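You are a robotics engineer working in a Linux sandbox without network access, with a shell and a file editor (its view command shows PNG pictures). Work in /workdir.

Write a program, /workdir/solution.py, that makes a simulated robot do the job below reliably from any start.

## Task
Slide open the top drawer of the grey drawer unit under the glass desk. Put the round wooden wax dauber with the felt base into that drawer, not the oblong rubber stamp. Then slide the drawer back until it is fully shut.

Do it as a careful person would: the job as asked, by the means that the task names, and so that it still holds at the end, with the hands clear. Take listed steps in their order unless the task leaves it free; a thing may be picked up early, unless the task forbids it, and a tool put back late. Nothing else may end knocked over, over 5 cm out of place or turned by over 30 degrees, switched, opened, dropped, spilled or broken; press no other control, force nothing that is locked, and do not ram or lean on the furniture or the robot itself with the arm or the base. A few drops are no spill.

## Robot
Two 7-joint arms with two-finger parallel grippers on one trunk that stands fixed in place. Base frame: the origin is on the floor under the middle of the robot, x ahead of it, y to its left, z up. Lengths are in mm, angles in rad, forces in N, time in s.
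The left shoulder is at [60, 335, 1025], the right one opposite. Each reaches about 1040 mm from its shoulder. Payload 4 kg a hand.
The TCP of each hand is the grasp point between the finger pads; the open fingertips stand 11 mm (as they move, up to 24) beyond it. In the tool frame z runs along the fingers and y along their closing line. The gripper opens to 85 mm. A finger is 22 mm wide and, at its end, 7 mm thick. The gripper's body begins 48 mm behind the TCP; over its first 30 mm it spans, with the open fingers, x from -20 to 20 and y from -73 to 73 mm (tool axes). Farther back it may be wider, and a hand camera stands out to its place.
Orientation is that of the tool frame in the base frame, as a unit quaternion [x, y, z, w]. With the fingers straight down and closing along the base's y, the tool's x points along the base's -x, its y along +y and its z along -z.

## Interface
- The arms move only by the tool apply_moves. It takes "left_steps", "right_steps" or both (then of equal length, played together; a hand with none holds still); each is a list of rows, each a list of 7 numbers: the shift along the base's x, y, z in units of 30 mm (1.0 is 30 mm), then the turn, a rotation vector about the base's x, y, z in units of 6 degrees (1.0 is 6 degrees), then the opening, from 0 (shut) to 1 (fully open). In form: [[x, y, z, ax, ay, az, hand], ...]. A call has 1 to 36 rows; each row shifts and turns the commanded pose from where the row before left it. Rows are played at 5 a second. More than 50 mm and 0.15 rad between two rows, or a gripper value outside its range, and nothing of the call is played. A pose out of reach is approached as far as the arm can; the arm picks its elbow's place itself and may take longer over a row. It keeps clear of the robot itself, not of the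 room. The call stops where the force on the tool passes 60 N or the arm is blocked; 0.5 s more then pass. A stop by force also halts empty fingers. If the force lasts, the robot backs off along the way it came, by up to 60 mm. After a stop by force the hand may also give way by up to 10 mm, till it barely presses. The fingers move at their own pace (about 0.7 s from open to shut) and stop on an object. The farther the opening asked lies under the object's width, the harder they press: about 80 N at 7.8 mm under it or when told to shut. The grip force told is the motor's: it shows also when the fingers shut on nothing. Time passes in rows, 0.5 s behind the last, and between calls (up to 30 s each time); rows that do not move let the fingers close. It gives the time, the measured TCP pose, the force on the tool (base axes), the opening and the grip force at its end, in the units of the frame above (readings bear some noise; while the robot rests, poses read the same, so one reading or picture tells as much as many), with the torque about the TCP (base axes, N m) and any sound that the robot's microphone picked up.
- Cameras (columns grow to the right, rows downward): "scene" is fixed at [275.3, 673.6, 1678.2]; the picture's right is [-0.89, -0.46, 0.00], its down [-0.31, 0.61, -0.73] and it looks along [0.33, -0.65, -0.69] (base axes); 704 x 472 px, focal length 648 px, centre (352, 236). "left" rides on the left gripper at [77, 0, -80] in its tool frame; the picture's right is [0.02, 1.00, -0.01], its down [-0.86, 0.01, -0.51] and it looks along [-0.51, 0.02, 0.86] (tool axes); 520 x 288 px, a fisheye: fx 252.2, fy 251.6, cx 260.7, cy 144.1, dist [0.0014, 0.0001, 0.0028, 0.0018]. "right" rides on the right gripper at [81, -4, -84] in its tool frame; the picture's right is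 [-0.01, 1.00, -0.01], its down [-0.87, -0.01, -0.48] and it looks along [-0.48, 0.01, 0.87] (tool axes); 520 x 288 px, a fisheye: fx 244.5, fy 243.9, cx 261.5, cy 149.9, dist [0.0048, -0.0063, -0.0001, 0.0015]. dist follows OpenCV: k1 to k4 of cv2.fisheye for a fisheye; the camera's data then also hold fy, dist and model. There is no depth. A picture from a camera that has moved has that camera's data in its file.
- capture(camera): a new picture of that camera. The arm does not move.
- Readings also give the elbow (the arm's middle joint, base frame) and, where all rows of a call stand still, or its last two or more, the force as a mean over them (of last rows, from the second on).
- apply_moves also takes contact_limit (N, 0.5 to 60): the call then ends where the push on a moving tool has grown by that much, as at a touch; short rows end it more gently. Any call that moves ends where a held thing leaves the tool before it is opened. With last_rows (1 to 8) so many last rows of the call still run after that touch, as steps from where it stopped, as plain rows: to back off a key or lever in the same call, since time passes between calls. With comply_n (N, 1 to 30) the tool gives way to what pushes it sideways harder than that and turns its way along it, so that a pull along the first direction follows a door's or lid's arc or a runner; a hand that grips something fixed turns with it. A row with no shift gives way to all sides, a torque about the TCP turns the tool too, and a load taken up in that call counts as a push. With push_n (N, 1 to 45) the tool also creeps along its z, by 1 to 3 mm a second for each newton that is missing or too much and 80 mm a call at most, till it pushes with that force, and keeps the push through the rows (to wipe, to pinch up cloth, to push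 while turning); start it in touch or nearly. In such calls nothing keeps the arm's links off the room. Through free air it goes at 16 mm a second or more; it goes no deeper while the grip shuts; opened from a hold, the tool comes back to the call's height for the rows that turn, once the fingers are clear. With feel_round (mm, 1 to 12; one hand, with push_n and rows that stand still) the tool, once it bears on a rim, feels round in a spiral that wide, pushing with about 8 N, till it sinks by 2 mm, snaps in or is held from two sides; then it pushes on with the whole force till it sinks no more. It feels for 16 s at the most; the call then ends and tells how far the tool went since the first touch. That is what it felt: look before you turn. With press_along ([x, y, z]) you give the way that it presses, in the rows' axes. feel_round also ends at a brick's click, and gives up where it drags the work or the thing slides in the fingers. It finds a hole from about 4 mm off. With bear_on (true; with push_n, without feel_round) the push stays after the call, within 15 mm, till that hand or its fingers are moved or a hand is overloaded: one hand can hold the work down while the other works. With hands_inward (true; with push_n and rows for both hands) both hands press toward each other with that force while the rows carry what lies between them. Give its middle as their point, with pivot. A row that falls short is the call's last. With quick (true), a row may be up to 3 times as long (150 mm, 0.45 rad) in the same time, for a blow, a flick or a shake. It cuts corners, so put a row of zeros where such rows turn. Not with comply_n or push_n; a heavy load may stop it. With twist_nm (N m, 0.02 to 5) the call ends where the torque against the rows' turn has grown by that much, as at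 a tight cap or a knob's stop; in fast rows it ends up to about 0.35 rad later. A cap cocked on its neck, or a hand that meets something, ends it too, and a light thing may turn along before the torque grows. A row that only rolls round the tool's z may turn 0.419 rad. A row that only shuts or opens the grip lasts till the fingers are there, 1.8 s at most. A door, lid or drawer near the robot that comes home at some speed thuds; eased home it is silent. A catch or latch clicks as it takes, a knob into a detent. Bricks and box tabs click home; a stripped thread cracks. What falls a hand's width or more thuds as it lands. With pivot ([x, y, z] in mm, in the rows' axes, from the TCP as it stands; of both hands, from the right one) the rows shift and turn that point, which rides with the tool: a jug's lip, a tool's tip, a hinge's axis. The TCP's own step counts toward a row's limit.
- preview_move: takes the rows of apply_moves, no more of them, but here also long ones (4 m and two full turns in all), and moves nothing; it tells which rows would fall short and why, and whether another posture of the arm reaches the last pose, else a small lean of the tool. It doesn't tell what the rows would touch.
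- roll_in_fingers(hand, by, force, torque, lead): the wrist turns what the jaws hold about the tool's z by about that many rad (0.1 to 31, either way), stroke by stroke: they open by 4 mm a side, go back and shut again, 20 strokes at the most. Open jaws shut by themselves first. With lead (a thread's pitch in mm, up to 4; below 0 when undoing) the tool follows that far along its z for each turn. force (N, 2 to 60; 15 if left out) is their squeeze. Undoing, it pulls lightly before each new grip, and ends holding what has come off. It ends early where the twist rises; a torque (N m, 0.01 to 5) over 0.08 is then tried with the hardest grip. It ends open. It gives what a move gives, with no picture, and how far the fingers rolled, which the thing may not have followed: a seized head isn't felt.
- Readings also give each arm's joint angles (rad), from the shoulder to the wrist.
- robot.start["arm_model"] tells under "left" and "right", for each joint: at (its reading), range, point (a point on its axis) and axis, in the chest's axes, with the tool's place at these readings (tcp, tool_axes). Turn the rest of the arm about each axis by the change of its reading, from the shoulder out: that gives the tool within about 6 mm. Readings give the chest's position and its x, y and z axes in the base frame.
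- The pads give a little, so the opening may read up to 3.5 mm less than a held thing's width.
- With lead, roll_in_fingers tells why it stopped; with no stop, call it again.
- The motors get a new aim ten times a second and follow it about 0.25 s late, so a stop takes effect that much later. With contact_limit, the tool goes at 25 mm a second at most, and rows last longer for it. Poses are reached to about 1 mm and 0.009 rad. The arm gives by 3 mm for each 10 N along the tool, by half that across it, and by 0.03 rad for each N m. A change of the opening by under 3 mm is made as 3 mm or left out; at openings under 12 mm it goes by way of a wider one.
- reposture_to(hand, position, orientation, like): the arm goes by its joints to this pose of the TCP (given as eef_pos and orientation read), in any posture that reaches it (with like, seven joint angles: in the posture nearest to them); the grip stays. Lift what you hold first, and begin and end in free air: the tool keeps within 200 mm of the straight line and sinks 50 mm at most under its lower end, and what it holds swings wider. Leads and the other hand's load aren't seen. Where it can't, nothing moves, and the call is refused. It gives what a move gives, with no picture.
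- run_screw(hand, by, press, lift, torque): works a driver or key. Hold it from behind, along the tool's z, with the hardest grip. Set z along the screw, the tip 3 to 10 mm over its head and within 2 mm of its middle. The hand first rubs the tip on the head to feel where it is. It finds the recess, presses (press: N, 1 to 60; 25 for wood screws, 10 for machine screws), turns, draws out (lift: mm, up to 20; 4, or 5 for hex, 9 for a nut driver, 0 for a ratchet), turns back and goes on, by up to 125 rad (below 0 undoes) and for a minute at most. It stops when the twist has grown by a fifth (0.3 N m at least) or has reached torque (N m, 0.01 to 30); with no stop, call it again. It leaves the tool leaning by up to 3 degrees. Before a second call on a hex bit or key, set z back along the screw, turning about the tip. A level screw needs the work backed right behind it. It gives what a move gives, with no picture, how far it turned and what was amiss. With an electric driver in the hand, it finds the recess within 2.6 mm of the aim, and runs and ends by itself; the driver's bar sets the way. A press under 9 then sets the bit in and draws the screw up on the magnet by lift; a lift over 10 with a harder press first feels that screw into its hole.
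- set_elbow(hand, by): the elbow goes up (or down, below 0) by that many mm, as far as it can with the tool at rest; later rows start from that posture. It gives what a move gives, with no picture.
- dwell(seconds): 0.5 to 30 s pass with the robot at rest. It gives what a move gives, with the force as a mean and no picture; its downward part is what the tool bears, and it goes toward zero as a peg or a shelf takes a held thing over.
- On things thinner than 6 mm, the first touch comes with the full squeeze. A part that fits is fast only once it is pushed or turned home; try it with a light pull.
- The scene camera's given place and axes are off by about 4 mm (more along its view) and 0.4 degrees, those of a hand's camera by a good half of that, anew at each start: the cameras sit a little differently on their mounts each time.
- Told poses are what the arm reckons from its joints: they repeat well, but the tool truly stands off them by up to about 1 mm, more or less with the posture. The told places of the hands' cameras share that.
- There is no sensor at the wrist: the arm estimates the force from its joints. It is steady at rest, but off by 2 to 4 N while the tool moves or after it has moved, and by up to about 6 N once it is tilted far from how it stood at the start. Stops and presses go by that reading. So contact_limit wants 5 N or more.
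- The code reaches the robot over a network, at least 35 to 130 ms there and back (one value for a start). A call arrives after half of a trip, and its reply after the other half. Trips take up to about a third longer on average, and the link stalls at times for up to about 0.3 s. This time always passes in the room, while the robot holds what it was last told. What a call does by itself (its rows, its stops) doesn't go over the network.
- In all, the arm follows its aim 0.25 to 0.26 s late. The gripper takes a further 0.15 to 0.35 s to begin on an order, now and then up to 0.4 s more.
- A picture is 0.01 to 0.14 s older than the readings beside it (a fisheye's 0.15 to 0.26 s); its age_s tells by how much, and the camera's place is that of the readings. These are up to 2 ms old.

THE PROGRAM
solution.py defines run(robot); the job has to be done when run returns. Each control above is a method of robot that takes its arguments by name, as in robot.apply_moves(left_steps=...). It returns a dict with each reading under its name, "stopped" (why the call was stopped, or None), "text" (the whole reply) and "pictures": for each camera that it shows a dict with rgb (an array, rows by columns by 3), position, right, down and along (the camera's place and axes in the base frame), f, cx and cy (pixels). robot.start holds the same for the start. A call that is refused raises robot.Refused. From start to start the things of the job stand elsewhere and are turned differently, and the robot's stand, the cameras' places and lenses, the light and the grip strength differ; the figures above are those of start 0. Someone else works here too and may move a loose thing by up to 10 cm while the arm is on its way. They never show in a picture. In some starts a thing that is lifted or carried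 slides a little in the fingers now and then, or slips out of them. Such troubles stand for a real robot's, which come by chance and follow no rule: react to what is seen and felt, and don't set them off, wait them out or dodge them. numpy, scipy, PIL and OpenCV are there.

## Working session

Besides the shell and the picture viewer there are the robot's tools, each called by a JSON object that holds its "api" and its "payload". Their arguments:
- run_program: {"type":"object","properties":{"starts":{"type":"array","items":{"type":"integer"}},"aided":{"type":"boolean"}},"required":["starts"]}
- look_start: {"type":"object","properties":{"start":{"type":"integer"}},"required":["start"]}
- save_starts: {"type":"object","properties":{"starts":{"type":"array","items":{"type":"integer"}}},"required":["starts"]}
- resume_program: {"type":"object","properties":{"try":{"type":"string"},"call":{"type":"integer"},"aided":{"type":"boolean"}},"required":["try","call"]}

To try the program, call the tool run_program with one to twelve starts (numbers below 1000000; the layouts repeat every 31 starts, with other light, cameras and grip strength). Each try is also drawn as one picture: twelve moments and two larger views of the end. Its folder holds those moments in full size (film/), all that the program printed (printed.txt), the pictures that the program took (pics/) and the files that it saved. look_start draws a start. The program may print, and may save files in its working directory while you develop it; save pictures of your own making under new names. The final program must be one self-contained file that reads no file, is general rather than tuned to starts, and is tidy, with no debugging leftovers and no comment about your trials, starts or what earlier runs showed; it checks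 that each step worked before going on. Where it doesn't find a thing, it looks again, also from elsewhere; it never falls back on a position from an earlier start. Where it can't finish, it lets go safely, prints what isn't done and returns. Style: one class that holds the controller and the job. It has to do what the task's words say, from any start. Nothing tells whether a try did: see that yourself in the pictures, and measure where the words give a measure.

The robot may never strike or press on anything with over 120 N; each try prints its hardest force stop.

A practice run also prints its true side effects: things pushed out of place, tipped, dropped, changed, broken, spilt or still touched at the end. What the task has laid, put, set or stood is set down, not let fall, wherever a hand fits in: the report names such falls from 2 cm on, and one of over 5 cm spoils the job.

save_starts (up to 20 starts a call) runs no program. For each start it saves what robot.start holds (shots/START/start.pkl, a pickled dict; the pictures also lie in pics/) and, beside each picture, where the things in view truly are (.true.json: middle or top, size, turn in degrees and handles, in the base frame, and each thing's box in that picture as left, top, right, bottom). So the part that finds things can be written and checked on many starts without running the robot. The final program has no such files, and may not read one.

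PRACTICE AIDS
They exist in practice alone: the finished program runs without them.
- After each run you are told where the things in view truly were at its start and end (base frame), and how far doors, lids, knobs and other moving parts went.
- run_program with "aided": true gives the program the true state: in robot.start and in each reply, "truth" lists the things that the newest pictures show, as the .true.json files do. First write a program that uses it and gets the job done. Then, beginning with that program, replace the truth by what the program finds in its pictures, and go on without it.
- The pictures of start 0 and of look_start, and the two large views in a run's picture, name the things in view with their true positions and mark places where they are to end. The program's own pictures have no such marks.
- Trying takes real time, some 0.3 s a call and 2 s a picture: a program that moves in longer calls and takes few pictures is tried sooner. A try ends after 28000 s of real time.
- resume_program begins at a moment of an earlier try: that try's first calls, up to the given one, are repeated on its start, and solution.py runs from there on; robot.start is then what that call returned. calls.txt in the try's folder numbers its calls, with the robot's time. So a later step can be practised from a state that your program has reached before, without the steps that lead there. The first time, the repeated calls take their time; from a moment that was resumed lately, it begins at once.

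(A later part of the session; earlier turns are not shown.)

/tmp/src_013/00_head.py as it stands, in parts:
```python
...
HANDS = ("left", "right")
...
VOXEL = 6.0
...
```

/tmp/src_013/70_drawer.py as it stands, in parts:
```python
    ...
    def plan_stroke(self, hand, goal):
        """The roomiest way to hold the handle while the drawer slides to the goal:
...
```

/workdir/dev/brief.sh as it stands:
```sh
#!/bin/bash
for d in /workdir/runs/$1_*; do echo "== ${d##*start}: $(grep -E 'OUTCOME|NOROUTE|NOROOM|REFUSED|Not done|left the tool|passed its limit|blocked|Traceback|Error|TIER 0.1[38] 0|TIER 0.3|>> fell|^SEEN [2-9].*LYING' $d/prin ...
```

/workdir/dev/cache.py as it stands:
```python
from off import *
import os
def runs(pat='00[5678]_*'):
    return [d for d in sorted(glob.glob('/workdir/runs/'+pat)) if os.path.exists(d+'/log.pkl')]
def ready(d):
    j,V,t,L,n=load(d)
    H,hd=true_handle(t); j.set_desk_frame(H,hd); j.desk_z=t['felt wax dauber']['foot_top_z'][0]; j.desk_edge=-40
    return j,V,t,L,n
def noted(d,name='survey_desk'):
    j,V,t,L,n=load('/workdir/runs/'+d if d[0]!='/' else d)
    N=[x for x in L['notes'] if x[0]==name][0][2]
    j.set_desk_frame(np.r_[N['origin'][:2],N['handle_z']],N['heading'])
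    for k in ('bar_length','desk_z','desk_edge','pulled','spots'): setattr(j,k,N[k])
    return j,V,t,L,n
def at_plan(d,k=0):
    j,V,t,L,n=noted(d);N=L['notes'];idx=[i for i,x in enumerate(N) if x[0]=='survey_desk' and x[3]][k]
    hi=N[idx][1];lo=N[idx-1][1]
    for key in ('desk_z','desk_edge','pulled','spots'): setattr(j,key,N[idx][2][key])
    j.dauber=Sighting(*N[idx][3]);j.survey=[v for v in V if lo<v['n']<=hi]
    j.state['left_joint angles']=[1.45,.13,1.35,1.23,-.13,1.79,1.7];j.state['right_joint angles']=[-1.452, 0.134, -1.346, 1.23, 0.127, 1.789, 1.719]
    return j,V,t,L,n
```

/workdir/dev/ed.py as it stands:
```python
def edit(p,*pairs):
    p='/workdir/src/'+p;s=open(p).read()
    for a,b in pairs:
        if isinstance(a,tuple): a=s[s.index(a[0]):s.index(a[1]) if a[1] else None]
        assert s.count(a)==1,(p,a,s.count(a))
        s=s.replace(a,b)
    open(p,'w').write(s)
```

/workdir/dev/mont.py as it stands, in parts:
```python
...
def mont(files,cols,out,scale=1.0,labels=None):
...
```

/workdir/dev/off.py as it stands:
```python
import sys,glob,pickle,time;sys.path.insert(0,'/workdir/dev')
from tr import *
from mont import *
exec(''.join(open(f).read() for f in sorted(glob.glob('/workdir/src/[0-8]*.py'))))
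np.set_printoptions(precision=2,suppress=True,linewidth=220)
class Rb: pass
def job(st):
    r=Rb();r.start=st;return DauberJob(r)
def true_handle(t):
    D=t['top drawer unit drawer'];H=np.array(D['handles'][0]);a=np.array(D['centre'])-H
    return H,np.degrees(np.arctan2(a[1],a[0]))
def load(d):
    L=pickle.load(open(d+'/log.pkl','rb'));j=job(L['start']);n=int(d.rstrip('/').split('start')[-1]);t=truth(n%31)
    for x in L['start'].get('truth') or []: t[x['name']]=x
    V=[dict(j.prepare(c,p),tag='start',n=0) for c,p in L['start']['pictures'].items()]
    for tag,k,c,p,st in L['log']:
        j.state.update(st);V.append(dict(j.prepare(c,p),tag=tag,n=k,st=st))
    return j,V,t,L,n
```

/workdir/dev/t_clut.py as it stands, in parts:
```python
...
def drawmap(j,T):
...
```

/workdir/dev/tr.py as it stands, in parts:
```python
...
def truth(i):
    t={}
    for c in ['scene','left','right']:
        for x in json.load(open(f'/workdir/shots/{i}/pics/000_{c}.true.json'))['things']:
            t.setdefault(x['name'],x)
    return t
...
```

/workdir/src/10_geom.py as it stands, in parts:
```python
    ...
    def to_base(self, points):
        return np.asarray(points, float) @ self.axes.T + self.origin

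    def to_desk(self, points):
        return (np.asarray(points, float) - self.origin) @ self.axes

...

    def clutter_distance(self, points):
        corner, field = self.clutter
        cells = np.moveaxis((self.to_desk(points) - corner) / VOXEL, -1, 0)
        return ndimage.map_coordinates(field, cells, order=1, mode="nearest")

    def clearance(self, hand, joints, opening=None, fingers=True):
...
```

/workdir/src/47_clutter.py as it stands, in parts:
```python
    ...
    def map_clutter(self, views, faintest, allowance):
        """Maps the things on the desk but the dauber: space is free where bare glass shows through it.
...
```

{"api": "run_program", "payload": {"starts": [125,127,128,133,134,136,143,144,146,147,148,150]}}

```text
start 125: the program ran to its end; ended at 269 s after 93 calls; force stops 0; side effects: none; picture: runs/015_start125/film.png
truly, at the start (base frame, mm): top drawer unit drawer middle [982.0, -274.0, 482.0], slid to 0.0 (shut 0.0, open 438.0); felt wax dauber middle [987.0, 105.0, 759.0], turned -97.0 degrees
truly, at the end (base frame, mm): top drawer unit drawer middle [982.0, -274.0, 482.0], slid to 0.0 (shut 0.0, open 438.0); felt wax dauber middle [941.0, -305.0, 495.0], turned -140.0 degrees
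truly, parts that move: top drawer unit drawer slides from 0 (shut) to 438 (open) mm: 0 at the start, 0 to 291.8 on the way, 0 at the end; middle drawer unit drawer slides from 0 (shut) to 438 (open) mm: 0 at the start, 0 to 0 on the way, 0 at the end; bottom drawer unit drawer slides from 0 (shut) to 438 (open) mm: 0 at the start, 0 to 0 on the way, 0 at the end

start 127: the program ran to its end; ended at 262 s after 89 calls; force stops 0; side effects: none; picture: runs/015_start127/film.png
truly, at the start (base frame, mm): top drawer unit drawer middle [1014.0, -263.0, 458.0], slid to 0.0 (shut 0.0, open 456.0); felt wax dauber middle [915.0, 54.0, 730.0], turned -103.0 degrees; bore oil refill bottle cap middle [832.0, -145.0, 829.0], turned -85.0 degrees; bore oil refill bottle middle [832.0, -145.0, 770.0], turned -85.0 degrees
truly, at the end (base frame, mm): top drawer unit drawer middle [1013.0, -263.0, 458.0], slid to 0.1 (shut 0.0, open 456.0); felt wax dauber middle [990.0, -171.0, 470.0], turned -100.0 degrees
truly, parts that move: top drawer unit drawer slides from 0 (shut) to 456 (open) mm: 0 at the start, 0 to 288.6 on the way, 0.1 at the end; middle drawer unit drawer slides from 0 (shut) to 456 (open) mm: 0 at the start, 0 to 0 on the way, 0 at the end; bottom drawer unit drawer slides from 0 (shut) to 456 (open) mm: 0 at the start, 0 to 0 on the way, 0 at the end

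start 128: the program ran to its end; ended at 269 s after 92 calls; force stops 0; side effects: none; picture: runs/015_start128/film.png
truly, at the start (base frame, mm): top drawer unit drawer middle [1027.0, -77.0, 527.0], slid to 0.0 (shut 0.0, open 446.0); felt wax dauber middle [933.0, 348.0, 862.0], turned -1.0 degrees; bore oil refill bottle cap middle [815.0, 309.0, 983.0], turned -41.0 degrees; bore oil refill bottle middle [815.0, 309.0, 912.0], turned -41.0 degrees
truly, at the end (base frame, mm): top drawer unit drawer middle [1027.0, -77.0, 527.0], slid to 0.0 (shut 0.0, open 446.0); felt wax dauber middle [962.0, -133.0, 540.0], turned -37.0 degrees
truly, parts that move: top drawer unit drawer slides from 0 (shut) to 446 (open) mm: 0 at the start, 0 to 337.7 on the way, 0 at the end; middle drawer unit drawer slides from 0 (shut) to 446 (open) mm: 0 at the start, 0 to 0 on the way, 0 at the end

start 133: the program ran to its end; ended at 265 s after 90 calls; force stops 0; side effects: none; picture: runs/015_start133/film.png
truly, at the start (base frame, mm): top drawer unit drawer middle [1031.0, -30.0, 515.0], slid to 0.0 (shut 0.0, open 512.0); felt wax dauber middle [971.0, 285.0, 854.0], turned -93.0 degrees
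truly, at the end (base frame, mm): top drawer unit drawer middle [1031.0, -30.0, 515.0], slid to 0.0 (shut 0.0, open 512.0); felt wax dauber middle [950.0, 374.0, 854.0], turned -93.0 degrees
truly, parts that move: top drawer unit drawer slides from 0 (shut) to 512 (open) mm: 0 at the start, 0 to 296.8 on the way, 0 at the end; middle drawer unit drawer slides from 0 (shut) to 512 (open) mm: 0 at the start, 0 to 0 on the way, 0 at the end

start 134: the program ran to its end; ended at 258 s after 86 calls; force stops 0; side effects: none; picture: runs/015_start134/film.png
truly, at the start (base frame, mm): top drawer unit drawer middle [684.0, 743.0, 424.0], slid to 0.0 (shut 0.0, open 394.0); felt wax dauber middle [300.0, 754.0, 690.0], turned 149.0 degrees; kitchen roll middle [506.0, 715.0, 770.0], turned -61.0 degrees; bore oil refill bottle cap middle [390.0, 908.0, 786.0], turned 154.0 degrees
truly, at the end (base frame, mm): top drawer unit drawer middle [684.0, 743.0, 424.0], slid to 0.0 (shut 0.0, open 394.0)
truly, parts that move: top drawer unit drawer slides from 0 (shut) to 394 (open) mm: 0 at the start, 0 to 322.7 on the way, 0 at the end; middle drawer unit drawer slides from 0 (shut) to 394 (open) mm: 0 at the start, 0 to 0 on the way, 0 at the end; bottom drawer unit drawer slides from 0 (shut) to 394 (open) mm: 0 at the start, 0 to 0 on the way, 0 at the end

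start 136: the program ran to its end; ended at 269 s after 95 calls; force stops 0; side effects: none; picture: runs/015_start136/film.png
truly, at the start (base frame, mm): top drawer unit drawer middle [1027.0, -281.0, 499.0], slid to 0.0 (shut 0.0, open 511.0); felt wax dauber middle [865.0, -232.0, 824.0], turned 70.0 degrees; lab beaker middle [823.0, -69.0, 847.0], turned 19.0 degrees
truly, at the end (base frame, mm): top drawer unit drawer middle [1027.0, -281.0, 499.0], slid to 0.0 (shut 0.0, open 511.0); felt wax dauber middle [949.0, -207.0, 514.0], turned 116.0 degrees
truly, parts that move: top drawer unit drawer slides from 0 (shut) to 511 (open) mm: 0 at the start, 0 to 303.7 on the way, 0 at the end; middle drawer unit drawer slides from 0 (shut) to 511 (open) mm: 0 at the start, 0 to 0 on the way, 0 at the end

start 143: the program ran to its end; ended at 239 s after 84 calls; force stops 0; side effects: none; picture: runs/015_start143/film.png
truly, at the start (base frame, mm): top drawer unit drawer middle [1023.0, -237.0, 494.0], slid to 0.0 (shut 0.0, open 514.0); felt wax dauber middle [894.0, 31.0, 813.0], turned 19.0 degrees
truly, at the end (base frame, mm): top drawer unit drawer middle [1023.0, -237.0, 494.0], slid to 0.0 (shut 0.0, open 514.0); felt wax dauber middle [956.0, -194.0, 508.0], turned 20.0 degrees
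truly, parts that move: top drawer unit drawer slides from 0 (shut) to 514 (open) mm: 0 at the start, 0 to 303.3 on the way, 0 at the end; middle drawer unit drawer slides from 0 (shut) to 514 (open) mm: 0 at the start, 0 to 0 on the way, 0 at the end

start 144: the program ran to its end; ended at 388 s after 144 calls; force stops 0; side effects: none; picture: runs/015_start144/film.png
truly, at the start (base frame, mm): top drawer unit drawer middle [969.0, -208.0, 568.0], slid to 0.0 (shut 0.0, open 501.0); felt wax dauber middle [916.0, 80.0, 885.0], turned 83.0 degrees
truly, at the end (base frame, mm): top drawer unit drawer middle [969.0, -208.0, 568.0], slid to 0.0 (shut 0.0, open 501.0); felt wax dauber middle [916.0, -217.0, 585.0], turned 62.0 degrees
truly, parts that move: top drawer unit drawer slides from 0 (shut) to 501 (open) mm: 0 at the start, 0 to 313.4 on the way, 0 at the end; middle drawer unit drawer slides from 0 (shut) to 501 (open) mm: 0 at the start, 0 to 0 on the way, 0 at the end

start 146: the program ran to its end; ended at 292 s after 107 calls; force stops 0; side effects: none; picture: runs/015_start146/film.png
truly, at the start (base frame, mm): top drawer unit drawer middle [1034.0, -82.0, 433.0], slid to -0.0 (shut 0.0, open 459.0); felt wax dauber middle [944.0, 222.0, 685.0], turned 10.0 degrees; bore oil refill bottle cap middle [817.0, 191.0, 779.0], turned -95.0 degrees; bore oil refill bottle middle [817.0, 191.0, 723.0], turned -95.0 degrees
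truly, at the end (base frame, mm): top drawer unit drawer middle [1034.0, -82.0, 433.0], slid to 0.0 (shut 0.0, open 459.0); felt wax dauber middle [988.0, -118.0, 444.0], turned -14.0 degrees
truly, parts that move: top drawer unit drawer slides from 0 (shut) to 459 (open) mm: -0 at the start, -0 to 309.7 on the way, 0 at the end; middle drawer unit drawer slides from 0 (shut) to 459 (open) mm: 0 at the start, 0 to 0 on the way, 0 at the end; bottom drawer unit drawer slides from 0 (shut) to 459 (open) mm: 0 at the start, 0 to 0 on the way, 0 at the end

start 147: the program ran to its end; ended at 298 s after 107 calls; force stops 0; side effects: none; picture: runs/015_start147/film.png
truly, at the start (base frame, mm): top drawer unit drawer middle [864.0, 551.0, 494.0], slid to 0.0 (shut 0.0, open 392.0); felt wax dauber middle [707.0, 632.0, 762.0], turned 94.0 degrees; bore oil refill bottle cap middle [539.0, 651.0, 866.0], turned 94.0 degrees; bore oil refill bottle middle [539.0, 651.0, 804.0], turned 94.0 degrees; bath concentrate bottle cap middle [607.0, 762.0, 866.0], turned 104.0 degrees; bath concentrate bottle middle [607.0, 762.0, 804.0], turned 104.0 degrees; kitchen roll middle [767.0, 423.0, 849.0], turned -5.0 degrees
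truly, at the end (base frame, mm): top drawer unit drawer middle [830.0, 521.0, 494.0], slid to 45.2 (shut 0.0, open 392.0); felt wax dauber middle [813.0, 525.0, 507.0], turned 72.0 degrees
truly, parts that move: top drawer unit drawer slides from 0 (shut) to 392 (open) mm: 0 at the start, 0 to 321.7 on the way, 45.2 at the end; middle drawer unit drawer slides from 0 (shut) to 392 (open) mm: 0 at the start, 0 to 0 on the way, 0 at the end; bottom drawer unit drawer slides from 0 (shut) to 392 (open) mm: 0 at the start, 0 to 0 on the way, 0 at the end

start 148: the program ran to its end; ended at 333 s after 110 calls; force stops 0; side effects: none; picture: runs/015_start148/film.png
truly, at the start (base frame, mm): top drawer unit drawer middle [780.0, 622.0, 445.0], slid to -0.0 (shut 0.0, open 448.0); felt wax dauber middle [592.0, 484.0, 690.0], turned 40.0 degrees; kitchen roll middle [636.0, 670.0, 768.0], turned -113.0 degrees
truly, at the end (base frame, mm): top drawer unit drawer middle [780.0, 622.0, 445.0], slid to 0.0 (shut 0.0, open 448.0)
truly, parts that move: top drawer unit drawer slides from 0 (shut) to 448 (open) mm: -0 at the start, -0 to 278.5 on the way, 0 at the end; middle drawer unit drawer slides from 0 (shut) to 448 (open) mm: 0 at the start, 0 to 0 on the way, 0 at the end; bottom drawer unit drawer slides from 0 (shut) to 448 (open) mm: 0 at the start, 0 to 0 on the way, 0 at the end

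start 150: the program ran to its end; ended at 254 s after 87 calls; force stops 0; side effects: none; picture: runs/015_start150/film.png
truly, at the start (base frame, mm): top drawer unit drawer middle [704.0, 777.0, 408.0], slid to 0.0 (shut 0.0, open 434.0); felt wax dauber middle [283.0, 1003.0, 680.0], turned 62.0 degrees; kitchen roll middle [391.0, 853.0, 761.0], turned -69.0 degrees
truly, at the end (base frame, mm): top drawer unit drawer middle [704.0, 777.0, 408.0], slid to 0.0 (shut 0.0, open 434.0)
truly, parts that move: top drawer unit drawer slides from 0 (shut) to 434 (open) mm: 0 at the start, 0 to 305 on the way, 0 at the end; middle drawer unit drawer slides from 0 (shut) to 434 (open) mm: 0 at the start, 0 to 0 on the way, 0 at the end; bottom drawer unit drawer slides from 0 (shut) to 434 (open) mm: 0 at the start, 0 to 0 on the way, 0 at the end; kit case lid turns from 0 (shut) to 200 (open) degrees: 189.6 at the start, 189.6 to 189.6 on the way, 189.6 at the end
```

```bash
cd /workdir && bash dev/brief.sh 015; cat dev/show.sh; grep -v '^ *$' runs/015_start133/printed.txt | grep -vE '^   # .*repos' | cut -c1-230 | tail -90
```

```text
== 125: stowed;
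== 127: stowed;
== 128: stowed;
== 133: missed;TIER 0.13 0.6 0;TIER 0.18 0.6 0;TIER 0.18 0.3 -5;TIER 0.3 0.3 -5;Not done: putting the dauber into the drawer (there is no free way from the dauber to the drawer).;
== 134: stowed;
== 136: stowed;
== 143: stowed;
== 144: missed;TIER 0.13 0.6 0;   # 88 reposture_to REFUSED it found no way there; nothing moved;stowed;
== 146: stowed;
== 147: SLIP[594.3, 339.8, 561.3];lost;>> fell_into_drawer 79;Not done: shutting the drawer (the drawer doesn't go home).;
== 148: SLIP[505.5, 391.3, 732.4];lost;>> fell_into_drawer 84;SEEN 3 [([1.0, 32.0, 453.0], 'LYING', 0.8)];
== 150: stowed;
#!/bin/bash
for d in "$@"; do echo "=== $d"; grep -v -E '^ *$' /workdir/runs/$d/printed.txt | grep -v -E '^   # .*\] +$' | cut -c1-${W:-230}; done
>> get_bearings 0
STROKE right 0 stop 294 room 18 [ 0.64  0.   -0.77]
   # 15 apply right 43.3 n2 [706.4, -57.8, 588.2] F [-0.3, -0.1, -0.7] w 42.0 el [ 455. -209. 1104.]  
   # 16 apply right 47.6 n19 [756.1, -53.3, 531.6] F [0.0, -0.8, -0.1] w 42.0 el [ 458. -194. 1039.]  
   # 17 apply right 49.4 n2 [756.5, -53.3, 532.8] F [1.3, -1.4, 1.7] w 12.4 el [ 458. -195. 1040.]  
   # 18 apply right 55.5 n28 [463.2, -76.3, 532.9] F [3.2, 3.1, 2.1] w 12.4 el [ 430. -130. 1034.]  
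   # 19 apply right 57.0 n2 [463.5, -77.4, 531.9] F [0.9, 0.4, -1.7] w 42.0 el [ 430. -130. 1033.]  
   # 20 apply right 58.4 n4 [434.5, -79.6, 566.1] F [1.1, 0.5, -2.3] w 42.0 el [ 424. -120. 1055.]  
   # 21 apply right 60.1 n2 [434.6, -79.6, 566.0] F [0.9, 0.4, -2.3] w 85.3 el [ 424. -120. 1054.]  
>> find_drawer 21
PULLED 297.0 294.2 [0.07 0.11 0.46 0.06]
>> survey_desk 25
SEEN 3 [([238.0, 323.0, 853.0], '', 0.96)]
SEEN 6 [([236.0, 323.0, 855.0], '', 0.95)]
>> transfer_dauber 45
TIER 0.13 1 5
PLAN left 160 341 merit 118 [39.13 34.97 25.32  0.53] [ 8 47  0] -142.0 
PLAN left 160 299 merit 132 [39.13 33.   30.4   0.53] [ 8 47  0] -131.0 [[236, 323, 872], [219, 322, 907], [67, 140, 907], [6, 55, 907], [-90, 33, 907]]
>> take_dauber 49
   # 50 apply left 154.0 n2 [912.7, 280.4, 955.1] F [-1.7, -0.5, -0.1] w 65.1 el [ 403.  289. 1265.]  
CLOSE 1.0 [ 1.1   1.92 -1.08]
   # 52 apply left 156.9 n11 [943.5, 281.9, 909.8] F [-0.9, -0.5, 0.0] w 65.1 el [ 433.  294. 1215.]  
CLOSE 0.41 [ 10.04   2.25 -11.51]
   # 54 apply left 158.4 n4 [912.2, 280.3, 956.3] F [0.0, -0.6, -1.6] w 65.1 el [ 403.  292. 1266.]  
OUTCOME missed
>> survey_desk 54
SEEN 3 [([222.0, 414.0, 853.0], '', 0.95)]
SEEN 6 [([223.0, 414.0, 853.0], '', 0.94)]
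>> transfer_dauber 69
TIER 0.13 1 5
TIER 0.13 1 0
TIER 0.13 0.6 0
TIER 0.18 0.6 0
TIER 0.18 0.3 -5
TIER 0.3 0.3 -5
Not done: putting the dauber into the drawer (there is no free way from the dauber to the drawer).
>> shut_drawer 73
STROKE right 294 stop 0 room 17 [ 0.63 -0.17 -0.75]
   # 77 apply right 224.7 n2 [413.1, -67.1, 587.6] F [-0.8, 1.2, -1.3] w 41.6 el [ 165.   67. 1116.]  
   # 78 apply right 229.0 n19 [462.6, -76.6, 530.5] F [-0.7, 0.1, 0.0] w 41.6 el [ 222.   56. 1061.]  
   # 79 apply right 230.6 n2 [462.9, -76.5, 531.8] F [-0.2, -0.3, 3.2] w 12.4 el [ 222.   57. 1061.]  
   # 80 apply right 236.5 n27 [738.6, -54.9, 532.0] F [-1.6, 1.1, 1.0] w 12.4 el [306.   8. 975.]  
   # 81 apply right 241.4 n29 [758.8, -53.2, 531.8] F [-1.1, 3.3, 3.4] w 12.4 el [312.   0. 957.] stopped in row 22 (right hand): the force on the tool changed by as much as was asked; the ['heard: click']
   # 82 apply right 244.0 n17 [758.9, -53.1, 531.7] F [-1.7, 2.9, 1.5] w 12.4 el [311.   1. 955.] stopped in row 10 (right hand): the force on the tool changed by as much as was asked; the 
   # 83 apply right 245.6 n2 [758.9, -53.8, 530.7] F [0.7, 0.5, -1.2] w 42.0 el [314.  -1. 959.]  
   # 84 apply right 246.9 n4 [730.3, -48.9, 565.0] F [0.5, 0.7, -1.1] w 42.0 el [ 301.   15. 1011.]  
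   # 85 apply right 248.5 n2 [730.5, -48.8, 565.0] F [0.2, 0.5, -0.9] w 85.3 el [ 301.   15. 1011.]  
>> find_drawer 85
PULLED -2.0 -2.7 [0.85 0.52 0.94 0.04]
END 264.6
```

```bash
cd /workdir && grep -v '^ *$' runs/015_start147/printed.txt | cut -c1-230 | sed -n '/shut_drawer/,$p'; grep -E 'STROKE|PULLED' runs/015_start147/printed.txt
```

```text
>> shut_drawer 87
   # 88 repos left 247.0 dq 0.00 of 0.92 in 9.3 [476.9, 196.9, 686.8] F [-0.3, 0.0, -0.9] w 61.1 el [ 333.   21. 1109.]  
   # 89 repos left 249.0 dq 0.01 of 0.38 in 2.0 [429.7, 160.5, 563.5] F [-0.4, 0.6, 0.9] w 61.1 el [ 366.   46. 1078.]  
STROKE left 321 stop 96 room 23 [ 0.71 -0.   -0.71]
   # 90 apply left 250.4 n2 [431.0, 160.4, 563.9] F [-0.3, -0.2, 0.6] w 41.9 el [ 366.   47. 1079.]  
   # 91 apply left 254.8 n19 [470.0, 196.7, 510.9] F [-1.5, -2.4, -0.7] w 41.9 el [ 389.   68. 1033.]  
   # 92 apply left 256.6 n2 [470.5, 197.1, 509.4] F [-2.7, -0.2, -0.8] w 10.5 el [ 389.   68. 1031.]  
   # 93 apply left 261.6 n22 [637.6, 346.6, 509.4] F [-0.1, -1.8, -0.5] w 10.5 el [ 457.  191. 1042.]  
   # 94 apply left 263.7 n2 [637.4, 346.7, 509.4] F [-0.3, -1.9, -0.3] w 41.9 el [ 457.  191. 1042.]  
   # 95 apply left 265.1 n4 [613.7, 325.1, 542.8] F [-0.7, -0.3, -1.4] w 41.9 el [ 446.  171. 1076.]  
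   # 96 apply left 266.9 n2 [613.8, 325.1, 542.6] F [-0.7, -0.4, -1.4] w 85.2 el [ 446.  171. 1076.]  
   # 97 repos left 270.2 dq 0.03 of 0.08 in 3.3 [598.4, 310.3, 564.6] F [0.6, -1.4, 1.1] w 85.2 el [ 445.  177. 1097.]  
STROKE left 97 stop 48 room 22 [ 0.71 -0.   -0.71]
   # 98 apply left 271.8 n2 [597.3, 310.1, 563.7] F [-0.5, -0.9, -0.1] w 41.5 el [ 445.  176. 1097.]  
   # 99 apply left 276.4 n20 [637.3, 346.7, 510.1] F [-0.6, -1.9, 0.0] w 41.5 el [ 461.  203. 1042.]  
   # 100 apply left 278.2 n2 [637.3, 346.5, 510.4] F [-2.6, -0.6, 0.6] w 10.5 el [ 461.  202. 1042.]  
   # 101 apply left 280.4 n8 [673.1, 378.5, 510.1] F [-5.1, 2.1, 2.2] w 10.5 el [ 467.  226. 1039.]  
   # 102 apply left 282.5 n2 [673.2, 378.6, 510.0] F [-0.1, -1.0, 0.3] w 41.9 el [ 467.  226. 1039.]  
   # 103 apply left 283.9 n4 [650.2, 356.6, 541.3] F [0.0, -0.7, -0.5] w 41.9 el [ 460.  207. 1072.]  
   # 104 apply left 285.5 n2 [649.7, 357.0, 541.2] F [0.2, -0.9, 0.0] w 85.2 el [ 460.  207. 1072.]  
   # 105 repos left 291.4 dq 0.01 of 0.92 in 5.9 [554.3, 250.6, 582.8] F [-0.6, 0.1, 0.8] w 85.2 el [ 441.  272. 1193.]  
   # 106 repos left 294.8 dq 0.03 of 0.94 in 3.4 [355.7, 222.6, 784.8] F [0.0, 1.7, -1.0] w 85.2 el [ 380.  331. 1298.]  
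   # 107 repos left 297.8 dq 0.07 of 0.85 in 3.0 [379.9, 420.2, 1230.6] F [-0.6, -0.8, 0.9] w 85.2 el [  64.  337. 1446.]  
Not done: shutting the drawer (the drawer doesn't go home).
END 297.8
STROKE left 0 stop 324 room 15 [ 0.89  0.17 -0.42]
PULLED 321.0 321.0 [0.24 0.4  0.51 0.06]
STROKE left 321 stop 96 room 23 [ 0.71 -0.   -0.71]
STROKE left 97 stop 48 room 22 [ 0.71 -0.   -0.71]
```

```bash
cd /workdir/dev && cat v1.py v5.py t_tight.py t_move.py | head -120
```

```text
from off import *
# usage: v1.py tags scale cols runs...
ims=[];lab=[]
for d in sys.argv[4:]:
    L=pickle.load(open('/workdir/runs/'+d+'/log.pkl','rb'))
    for tag,k,c,p,st in L['log']:
        if tag in sys.argv[1].split(','):
            ims.append(np.ascontiguousarray(p['rgb'][...,::-1]));lab.append(f"{d[9:]} {tag} #{k}")
mont(ims,int(sys.argv[3]),'/workdir/dev/o.png',float(sys.argv[2]),lab)
from cache import *
# crops round a base point: v5.py run x y z from to
j,V,t,L,n=noted(sys.argv[1]);P=np.array(list(map(float,sys.argv[2:5])));ims=[];lab=[]
for v in V:
    if int(sys.argv[5])<=v['n']<=int(sys.argv[6]):
        c=j.project(v,P);r=int(90*v['f']/np.linalg.norm(P-v['position']))
        im=cv2.getRectSubPix(np.ascontiguousarray(v['rgb'][...,::-1]),(2*r,2*r),tuple(map(float,c)))
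        ims.append(cv2.resize(im,(260,260),interpolation=cv2.INTER_CUBIC));lab.append(str(v['n']))
mont(ims,6,'/workdir/dev/o.png',1,lab)
from t_clut import *
j,V,t,L,n=at_plan('013_start1014',1);t=truth(1014)
print(j.arms['left']['lengths'],j.desk_z,[(k,x['centre'],x['size'],x['foot_top_z']) for k,x in t.items() if 'bottle' in k or 'roll' in k or 'tin' in k])
j.map_clutter(j.survey,.13,1);im,s=drawmap(j,t);H=j.dbg[1]
c=((j.to_desk(t['bore oil refill bottle']['centre'])-j.clutter[0])/VOXEL).round().astype(int);print(H[c[0]-9:c[0]+14,c[1]-9:c[1]+10].astype(int))
mont([cv2.resize(im,None,fx=1.1,fy=1.1,interpolation=0)]+[np.ascontiguousarray(v['rgb'][...,::-1]) for v in j.survey],3,'o.png',1,list('m123456'))
from cache import *
import io,contextlib
from multiprocessing import Pool
def one(d):
    try: j,V,t,L,n=at_plan(d)
    except Exception as e: return ''
    d0=j.dauber;mc=j.map_clutter;rng=np.random.default_rng(n);out=''
    def m(*a):
        now=j.dauber;j.dauber=d0;mc(*a);j.dauber=now
    j.map_clutter=m
    for k in range(3):
        m(j.survey,.13,1)
        for _ in range(200):
            an=rng.uniform(-2,2)+np.radians(j.heading);p=d0.middle+rng.uniform(50,100)*np.array([np.cos(an),np.sin(an),0])
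            if j.to_desk(p)[0]>j.desk_edge+25 and j.clutter_distance(p[None])[0]>25: break
        j.dauber=d0._replace(middle=p)
        if k==2:
            an=rng.uniform(0,7);j.dauber=d0._replace(middle=np.r_[p[:2],j.desk_z+.85*d0.radius],axis=j.unit([np.cos(an),np.sin(an),-.22]))
        f=io.StringIO()
        with contextlib.redirect_stdout(f):
            try: P=j.choose_transfer();r=f"{P.hand[0]} room {P.room:.0f} fault {j.grasp_faults(P.tools[:1])[0]:.0f} lift {P.places[1,2]-P.places[0,2]:.0f}"
            except j.Stuck: r='STUCK'
        D=min(np.linalg.norm(p-j.arms[h]['shoulder']) for h in HANDS)
        out+=f" | {(j.to_desk(p)[:2]).round().astype(int).tolist()} D{D:.0f} T{f.getvalue().count('TIER')} {r}"
    return f"{n}({n%31})"+out
if __name__=='__main__':
    ds=[d for d in runs('01[013]_*') if '011_start6' not in d or d[-1] in '79']
    with Pool(2) as p:
        for s in p.imap(one,ds):
            if s: print(s,flush=True)
```

```bash
cd /workdir/dev && cat > t_147.py <<'E'
from cache import *
j,V,t,L,n=noted('015_start147')
for x in L['notes']: print(x[0],x[1],{k:np.round(v,1) for k,v in x[2].items() if k!='spots'})
print(true_handle(t), t['felt wax dauber'])
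E
python3 t_147.py
```

```text
get_bearings 17 {'origin': array([711.6, 412.8,   0. ]), 'heading': np.float64(41.9), 'handle_z': np.float64(507.2), 'bar_length': np.float64(160.0), 'desk_z': np.float64(727.4), 'desk_edge': np.float64(-54.0), 'pulled': np.float64(-0.0)}
find_drawer 30 {'origin': array([711.6, 412.8,   0. ]), 'heading': np.float64(41.9), 'handle_z': np.float64(507.2), 'bar_length': np.float64(160.0), 'desk_z': np.float64(727.4), 'desk_edge': np.float64(-54.0), 'pulled': np.float64(321.0)}
survey_desk 49 {'origin': array([711.6, 412.8,   0. ]), 'heading': np.float64(41.9), 'handle_z': np.float64(507.2), 'bar_length': np.float64(160.0), 'desk_z': np.float64(736.4), 'desk_edge': np.float64(-54.0), 'pulled': np.float64(321.0)}
take_dauber 62 {'origin': array([711.6, 412.8,   0. ]), 'heading': np.float64(41.9), 'handle_z': np.float64(507.2), 'bar_length': np.float64(160.0), 'desk_z': np.float64(736.4), 'desk_edge': np.float64(-54.0), 'pulled': np.float64(321.0)}
carry 67 {'origin': array([711.6, 412.8,   0. ]), 'heading': np.float64(41.9), 'handle_z': np.float64(507.2), 'bar_length': np.float64(160.0), 'desk_z': np.float64(736.4), 'desk_edge': np.float64(-54.0), 'pulled': np.float64(321.0)}
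transfer_dauber 70 {'origin': array([711.6, 412.8,   0. ]), 'heading': np.float64(41.9), 'handle_z': np.float64(507.2), 'bar_length': np.float64(160.0), 'desk_z': np.float64(736.4), 'desk_edge': np.float64(-54.0), 'pulled': np.float64(321.0)}
survey_desk 79 {'origin': array([711.6, 412.8,   0. ]), 'heading': np.float64(41.9), 'handle_z': np.float64(507.2), 'bar_length': np.float64(160.0), 'desk_z': np.float64(736.4), 'desk_edge': np.float64(-54.0), 'pulled': np.float64(321.0)}
fell_into_drawer 87 {'origin': array([711.6, 412.8,   0. ]), 'heading': np.float64(41.9), 'handle_z': np.float64(507.2), 'bar_length': np.float64(160.0), 'desk_z': np.float64(736.4), 'desk_edge': np.float64(-54.0), 'pulled': np.float64(321.0)}
shut_drawer 107 {'origin': array([711.6, 412.8,   0. ]), 'heading': np.float64(41.9), 'handle_z': np.float64(507.2), 'bar_length': np.float64(160.0), 'desk_z': np.float64(736.4), 'desk_edge': np.float64(-54.0), 'pulled': np.float64(48.8)}
(array([709., 412., 507.]), np.float64(41.88493524009451)) {'name': 'felt wax dauber', 'centre': [707.0, 632.0, 762.0], 'size': [46.0, 46.0, 51.0], 'yaw': 94.0, 'tilt': 0, 'foot_top_z': [737.0, 788.0], 'box': [456, 185, 475, 208]}
```

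```bash
cd /workdir/dev && cat > t_147.py <<'E'
from cache import *
j,V,t,L,n=at_plan('015_start147')
j.pulled=48.8
print('no clutter',[j.plan_stroke(h,0)[0] for h in HANDS])
j.map_clutter(j.survey,.13,1)
print('clutter',[j.plan_stroke(h,0)[0] for h in HANDS])
print(j.clutter_distance(j.to_base([(a,0,j.handle_z) for a in range(-100,60,20)])))
E
python3 t_147.py
cat > t_133.py <<'E'
from t_clut import *
j,V,t,L,n=at_plan('015_start133',1)
print(j.dauber, j.desk_z, j.arms['left']['shoulder'], j.arms['left']['lengths'], np.linalg.norm(j.dauber.middle-j.arms['left']['shoulder']))
j.map_clutter(j.survey,.13,1);im,s=drawmap(j,t);H=j.dbg[1]
c=((j.to_desk(j.dauber.middle)-j.clutter[0])/VOXEL).round().astype(int);print(H[c[0]-24:c[0]+14:2,c[1]-20:c[1]+20:2].astype(int))
mont([cv2.resize(im,None,fx=1.1,fy=1.1,interpolation=0)]+[np.ascontiguousarray(v['rgb'][...,::-1]) for v in j.survey],3,'o.png',1,list('m123456'))
E
python3 t_133.py
```

```text
no clutter [np.float64(19.924259444177586), np.float64(-inf)]
clutter [np.float64(-5.304076695999539), np.float64(-inf)]
[ 92.    72.    52.    32.    12.   -10.13 -24.18 -34.99]
Sighting(middle=array([947.81, 377.17, 852.52]), axis=array([0., 0., 1.]), radius=np.float64(25.58804997039286), height=np.float64(51.31694512470282), match=0.9412791857128658) 827.6650304777367 [  59.83  335.39 1024.8 ] [420.77 314.35 309.5 ] 905.49711951088
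[[  0   0   0   0   0   0   0   0   0   0   0   0   0   0   0   0   0   0   0   0]
 [  0   0   0   0   0   0   0   0   0   0   0   0 132 132 132 132 132 132   0   0]
 [  0   0   0   0   0   0   0   0   0   0   0   0 132 132 132 132 132 132   0 192]
 [  0   0   0   0   0   0   0   0   0   0   0 132 132 132 132 132 132 132 192 192]
 [  0   0   0   0   0   0   0   0   0   0   0 132 132 132 132 132 132 132 192 192]
 [  0   0   0   0   0   0   0   0   0   0   0 132 132 132 132 132 132 192 192 192]
 [  0   0   0   0   0   0   0   0   0   0   0   0 132 132 132 132 132 192 192 192]
 [  0   0   0   0   0   0   0   0   0   0   0   0 132 132 132 132 192 192 192 192]
 [  0   0   0   0   0   0   0   0   0   0   0   0   0   0   0   0 192 192 192 192]
 [  0   0   0   0   0   0   0   0   0   0   0   0   0   0   0   0 192 192 192 192]
 [  0   0   0   0   0   0   0   0   0   0   0   0   0   0   0   0 192 192 192 192]
 [  0   0   0   0   0   0   0   0   0   0   0   0   0   0   0   0 192 192 192 192]
 [  0   0   0   0   0   0   0   0   0   0   0   0   0   0   0   0   0 192 192 192]
 [  0   0   0   0   0   0   0   0   0   0   0   0   0   0   0   0   0 192 192 192]
 [  0   0   0   0   0   0   0   0   0   0   0   0   0   0   0   0   0   0 192 192]
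 [  0   0   0   0   0   0   0   0   0   0   0   0   0   0   0   0   0   0 192 192]
 [  0   0   0   0   0   0   0   0   0   0   0   0   0   0   0   0   0   0   0 192]
 [  0   0   0   0   0   0   0   0   0   0   0   0   0   0   0   0   0   0  12  12]
 [  0   0   0   0 114 114 114 114   0   0   0   0   0   0  60  60  60  48  36  12]]
```

View /workdir/dev/o.png

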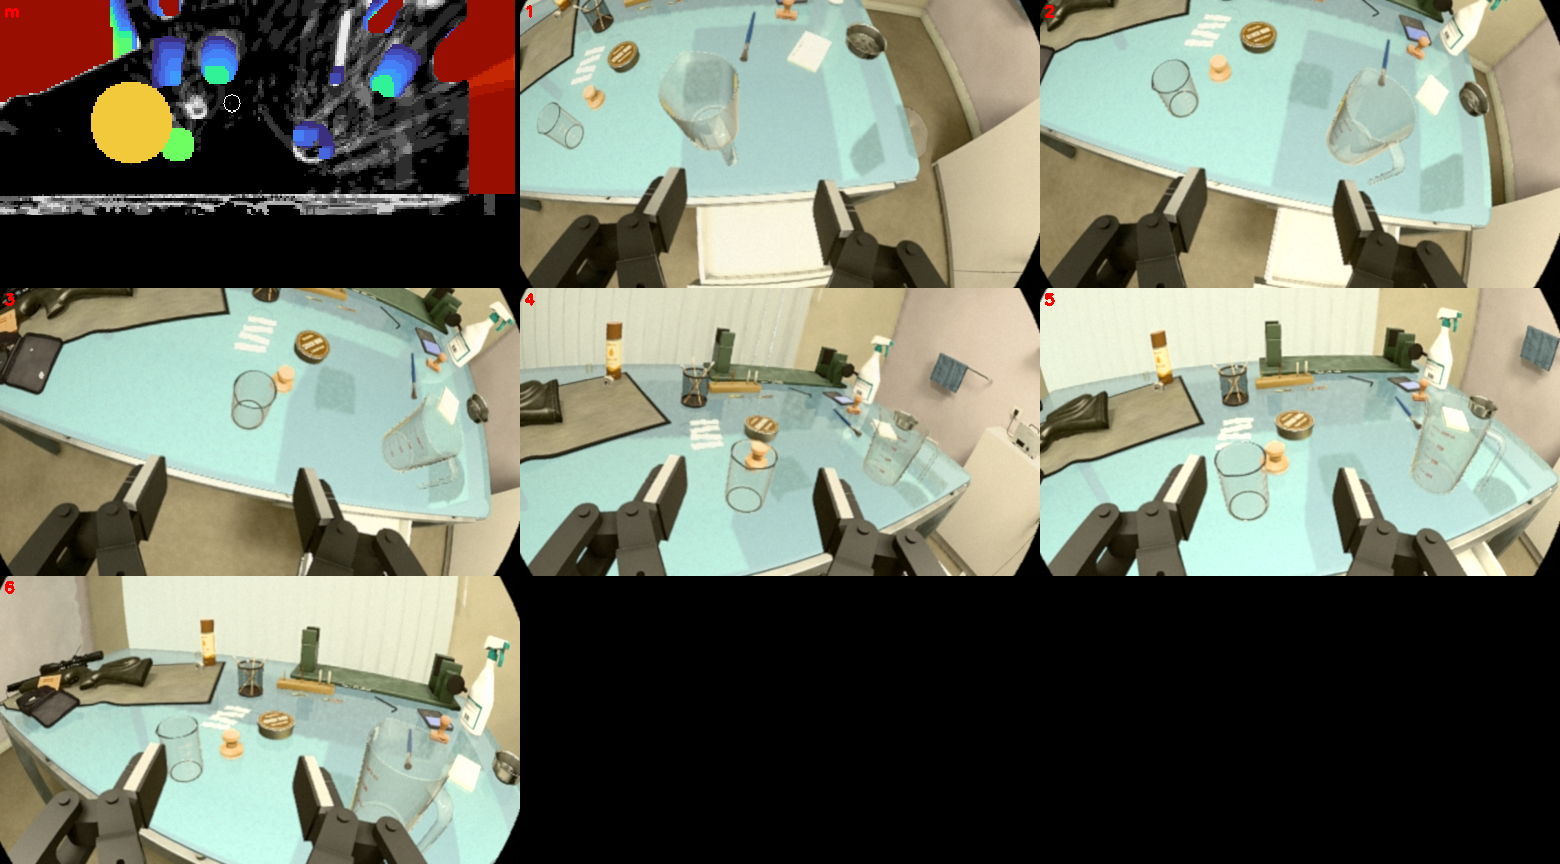

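```bash
cd /workdir/dev && python3 - <<'E'
from ed import edit
edit('10_geom.py',
("""        return ndimage.map_coordinates(field, cells, order=1, mode="nearest")
""","""        return np.where(cells[2] < -3, 1000.0, ndimage.map_coordinates(field, cells, order=1, mode="nearest"))
"""),
("""    def clutter_distance(self, points):
""","""    def clutter_distance(self, points):
        \"\"\"How far the points are from the things on the desk; under its top these are never near.\"\"\"
"""))
E
grep -n -A7 'def clutter_distance' ../src/10_geom.py; python3 t_147.py; cat t_clut.py t_ring.py tr.py
```

```text
162:    def clutter_distance(self, points):
163-        """How far the points are from the things on the desk; under its top these are never near."""
164-        corner, field = self.clutter
165-        cells = np.moveaxis((self.to_desk(points) - corner) / VOXEL, -1, 0)
166-        return np.where(cells[2] < -3, 1000.0, ndimage.map_coordinates(field, cells, order=1, mode="nearest"))
167-
168-    def clearance(self, hand, joints, opening=None, fingers=True):
169-        """How far the arm in these postures stays from the room and from the rest of the robot;
no clutter [np.float64(19.924259444177586), np.float64(-inf)]
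clutter [np.float64(19.924259444177586), np.float64(-inf)]
[1000. 1000. 1000. 1000. 1000. 1000. 1000. 1000.]
from cache import *
def drawmap(j,T):
    lined,H=j.dbg;corner=j.clutter[0]
    im=cv2.applyColorMap(np.uint8(H/300*255),cv2.COLORMAP_TURBO);im[H==0]=(lined[H==0,None]*255)
    im=cv2.resize(im,None,fx=2,fy=2,interpolation=0);s=''
    for k,x in T.items():
        if 'foot_top_z' in x and x['foot_top_z'][0]>j.desk_z-20 and np.diff(x['foot_top_z'])[0]>20:
            c=(j.to_desk(x['centre'])-corner)[:2]/VOXEL;i0,i1=np.round(c).astype(int)
            cv2.circle(im,(int(c[1]*2+1),int(c[0]*2+1)),int(max(x['size'][:2])/VOXEL),(255,255,255),1)
            h=np.diff(x['foot_top_z'])[0]
            if 'dauber' in k or i0>105 or i1<12 or h<50: continue
            if H[i0-3:i0+4,i1-3:i1+4].max()<h: s+=f" LOW {k} {h} {H[i0-3:i0+4,i1-3:i1+4].max()}"
    return np.ascontiguousarray(im[:50:-1,::-1]),s
if __name__=='__main__':
  ims=[];lab=[]
  for d in sum([runs(p) for p in sys.argv[1:]],[]):
    j,V,t,L,n=ready(d);W=L['truth']['felt wax dauber']
    U=[v for v in V if v['tag'] in ('first','high','low','survey')]
    if len(U)<4: continue
    j.measure_desk(U);j.dauber=j.fit_dauber(U,np.array(W['centre'],float),j.desk_z,False)
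    j.map_clutter(U,.13,1);im,s=drawmap(j,{**t,**L['truth']});ims.append(im);lab.append(n)
    if s: print(n,s)
  mont(ims,3,'/workdir/dev/o.png',0.8,lab)
from cache import *
def feats(v,glass):
    l=v['light'];w=v['warmth'];k=np.ones((7,7))
    bh=cv2.morphologyEx(l,cv2.MORPH_BLACKHAT,k);th=cv2.morphologyEx(l,cv2.MORPH_TOPHAT,k)
    g=ndimage.gaussian_gradient_magnitude(l,0.8);lap=ndimage.gaussian_laplace(l-l.mean(),1.2)
    d=lambda x:cv2.dilate(np.float32(x),np.ones((3,3)))
    m=lambda x:np.median(np.abs(x[glass]))
    return [d(bh>0.02+3*m(bh)),d(np.clip((bh-2*m(bh))/0.04,0,1)),np.clip((g-2*m(g))/0.01,0,1),d(np.clip((g-2.5*m(g))/0.015,0,1)),np.clip((np.abs(lap)-2*m(lap))/0.006,0,1),d(np.clip((lap-2*m(lap))/0.006,0,1))]
x, y = np.mgrid[-14:15, -14:15] * VOXEL
sectors = np.floor(np.arctan2(y, x) * 4 / np.pi) % 8 == np.arange(8)[:, None, None]
def rings(lined):
    o=[]
    for radius in range(24, 63, 3):
        off = np.abs(np.hypot(x, y) - radius)
        arcs = [cv2.filter2D(lined, -1, ring / ring.sum() - beside / beside.sum()) for ring, beside in zip(sectors & (off < 4), sectors & (off > 9) & (off < 20)&(np.hypot(x,y)<radius+OUT))]
        o.append(np.sort(arcs, 0)[1:4].mean(0))
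    return np.max(o,0)
for d in sum([runs(p) for p in sys.argv[1:]],[]):
    j,V,t,L,n=ready(d);W=L['truth']['felt wax dauber']
    U=[v for v in V if v['tag'] in ('first','high','low','survey')]
    j.measure_desk(U);j.dauber=j.fit_dauber(U,np.array(W['centre'],float),j.desk_z,False)
    a, b = np.arange(j.desk_edge, 400, VOXEL), np.arange(-300, 750, VOXEL);P=j.grid(a,b,[j.desk_z+3])[:,:,0]
    F=0;seen=0;free=0
    for v in U:
        m=j.unlike_glass(v);px=j.project(v,P);sh=j.sample(v['open'],px);seen=seen+sh;free=free+sh*(1-j.sample(m[0],px))
        F=F+sh*np.array([j.sample(np.float32(f),px) for f in feats(v,(m[0]==0)&(v['open']>0))])
    clear=ndimage.distance_transform_edt(ndimage.binary_closing(free>0.3*seen,np.ones((3,3)),border_value=1))
    s=f'{n:2}'
    for OUT in (30,0):
      for f in F:
        R=rings(f/(seen+.5)*(clear>2))*(clear>3);rest=R.copy();g=[]
        for k,X in {**t,**L['truth']}.items():
            if 'beaker' in k or 'jug' in k:
                dd=np.linalg.norm(P[...,:2]-X['centre'][:2],axis=-1);g.append(R[dd<45].max());rest[dd<110]=0
        s+=' | %3s %2.0f'%('%.0f'%(100*min(g)) if g else '',100*rest.max())
    print(s)
import json,pickle,glob,sys,numpy as np
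def truth(i):
    t={}
    for c in ['scene','left','right']:
        for x in json.load(open(f'/workdir/shots/{i}/pics/000_{c}.true.json'))['things']:
            t.setdefault(x['name'],x)
    return t
def start(i): return pickle.load(open(f'/workdir/shots/{i}/start.pkl','rb'))
if __name__=='__main__':
  for i in map(int,sys.argv[1:]):
    t=truth(i);d=start(i)
    D=t['top drawer unit drawer'];W=t['felt wax dauber']
    h=np.array(D['handles'][0]);c=np.array(D['centre']);a=(c-h)[:2];a/=np.linalg.norm(a);w=np.array(W['centre'])
    r=w-h
    s=f"{i} h{h.tolist()} yaw{np.degrees(np.arctan2(a[1],a[0])):.0f} now{D['now']} tr{D['shut_open'][1]} d{W['centre'][:2]} {W['size']} {W['foot_top_z']} rel[{r[:2]@a:.0f} {a[0]*r[1]-a[1]*r[0]:.0f}] {h[2]/W['foot_top_z'][0]:.3f} L{np.round(d['left_eef_pos']).tolist()} R{np.round(d['right_eef_pos']).tolist()} ch{d['chest position'][2]}"
    print(s.replace('.0,',',').replace('.0]',']'))
```

{"api": "save_starts", "payload": {"starts": [133,144]}}

```text
shots/133: start.pkl, pics/000_scene.true.json, pics/000_right.true.json, pics/000_left.true.json
shots/144: start.pkl, pics/000_scene.true.json, pics/000_right.true.json, pics/000_left.true.json
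```

```bash
cd /workdir/dev && python3 - <<'E'
from tr import *
import os
for i in sorted(map(int,os.listdir('/workdir/shots'))):
    t=truth(i)
    g=[(k,x['size'],x['foot_top_z']) for k,x in t.items() if any(w in k for w in ('beaker','jug','glass','tumbler','flask','cylinder'))and 'desk' not in k]
    if g: print(i,i%31,g)
print(list(truth(133)))
E
cat > t_133.py <<'E'
from t_clut import *
for k in (0,1):
    j,V,t,L,n=at_plan('015_start133',k);t=truth(133)
    print([(k,j.to_desk(x['centre']).round(),x['size']) for k,x in t.items() if 'beaker' in k or 'jug' in k])
    ims=[]
    for f in (.13,.18,.3):
        j.map_clutter(j.survey,f,.3);im,s=drawmap(j,t);ims.append(im)
    lined=j.dbg[0];im=cv2.resize(np.uint8(np.clip(lined,0,1)*255)[...,None].repeat(3,2),None,fx=2,fy=2,interpolation=0);ims.append(np.ascontiguousarray(im[:50:-1,::-1]))
    if k==0: A=ims
mont(A+ims,4,'o.png',1,list('12345678'))
E
python3 t_133.py
```

```text
12 12 [('lab beaker', [80.0, 76.0, 102.0], [796.0, 898.0])]
1000 8 [('measuring jug', [185.0, 128.0, 151.0], [788.0, 939.0])]
['top drawer unit drawer', 'felt wax dauber']
[]
[]
```

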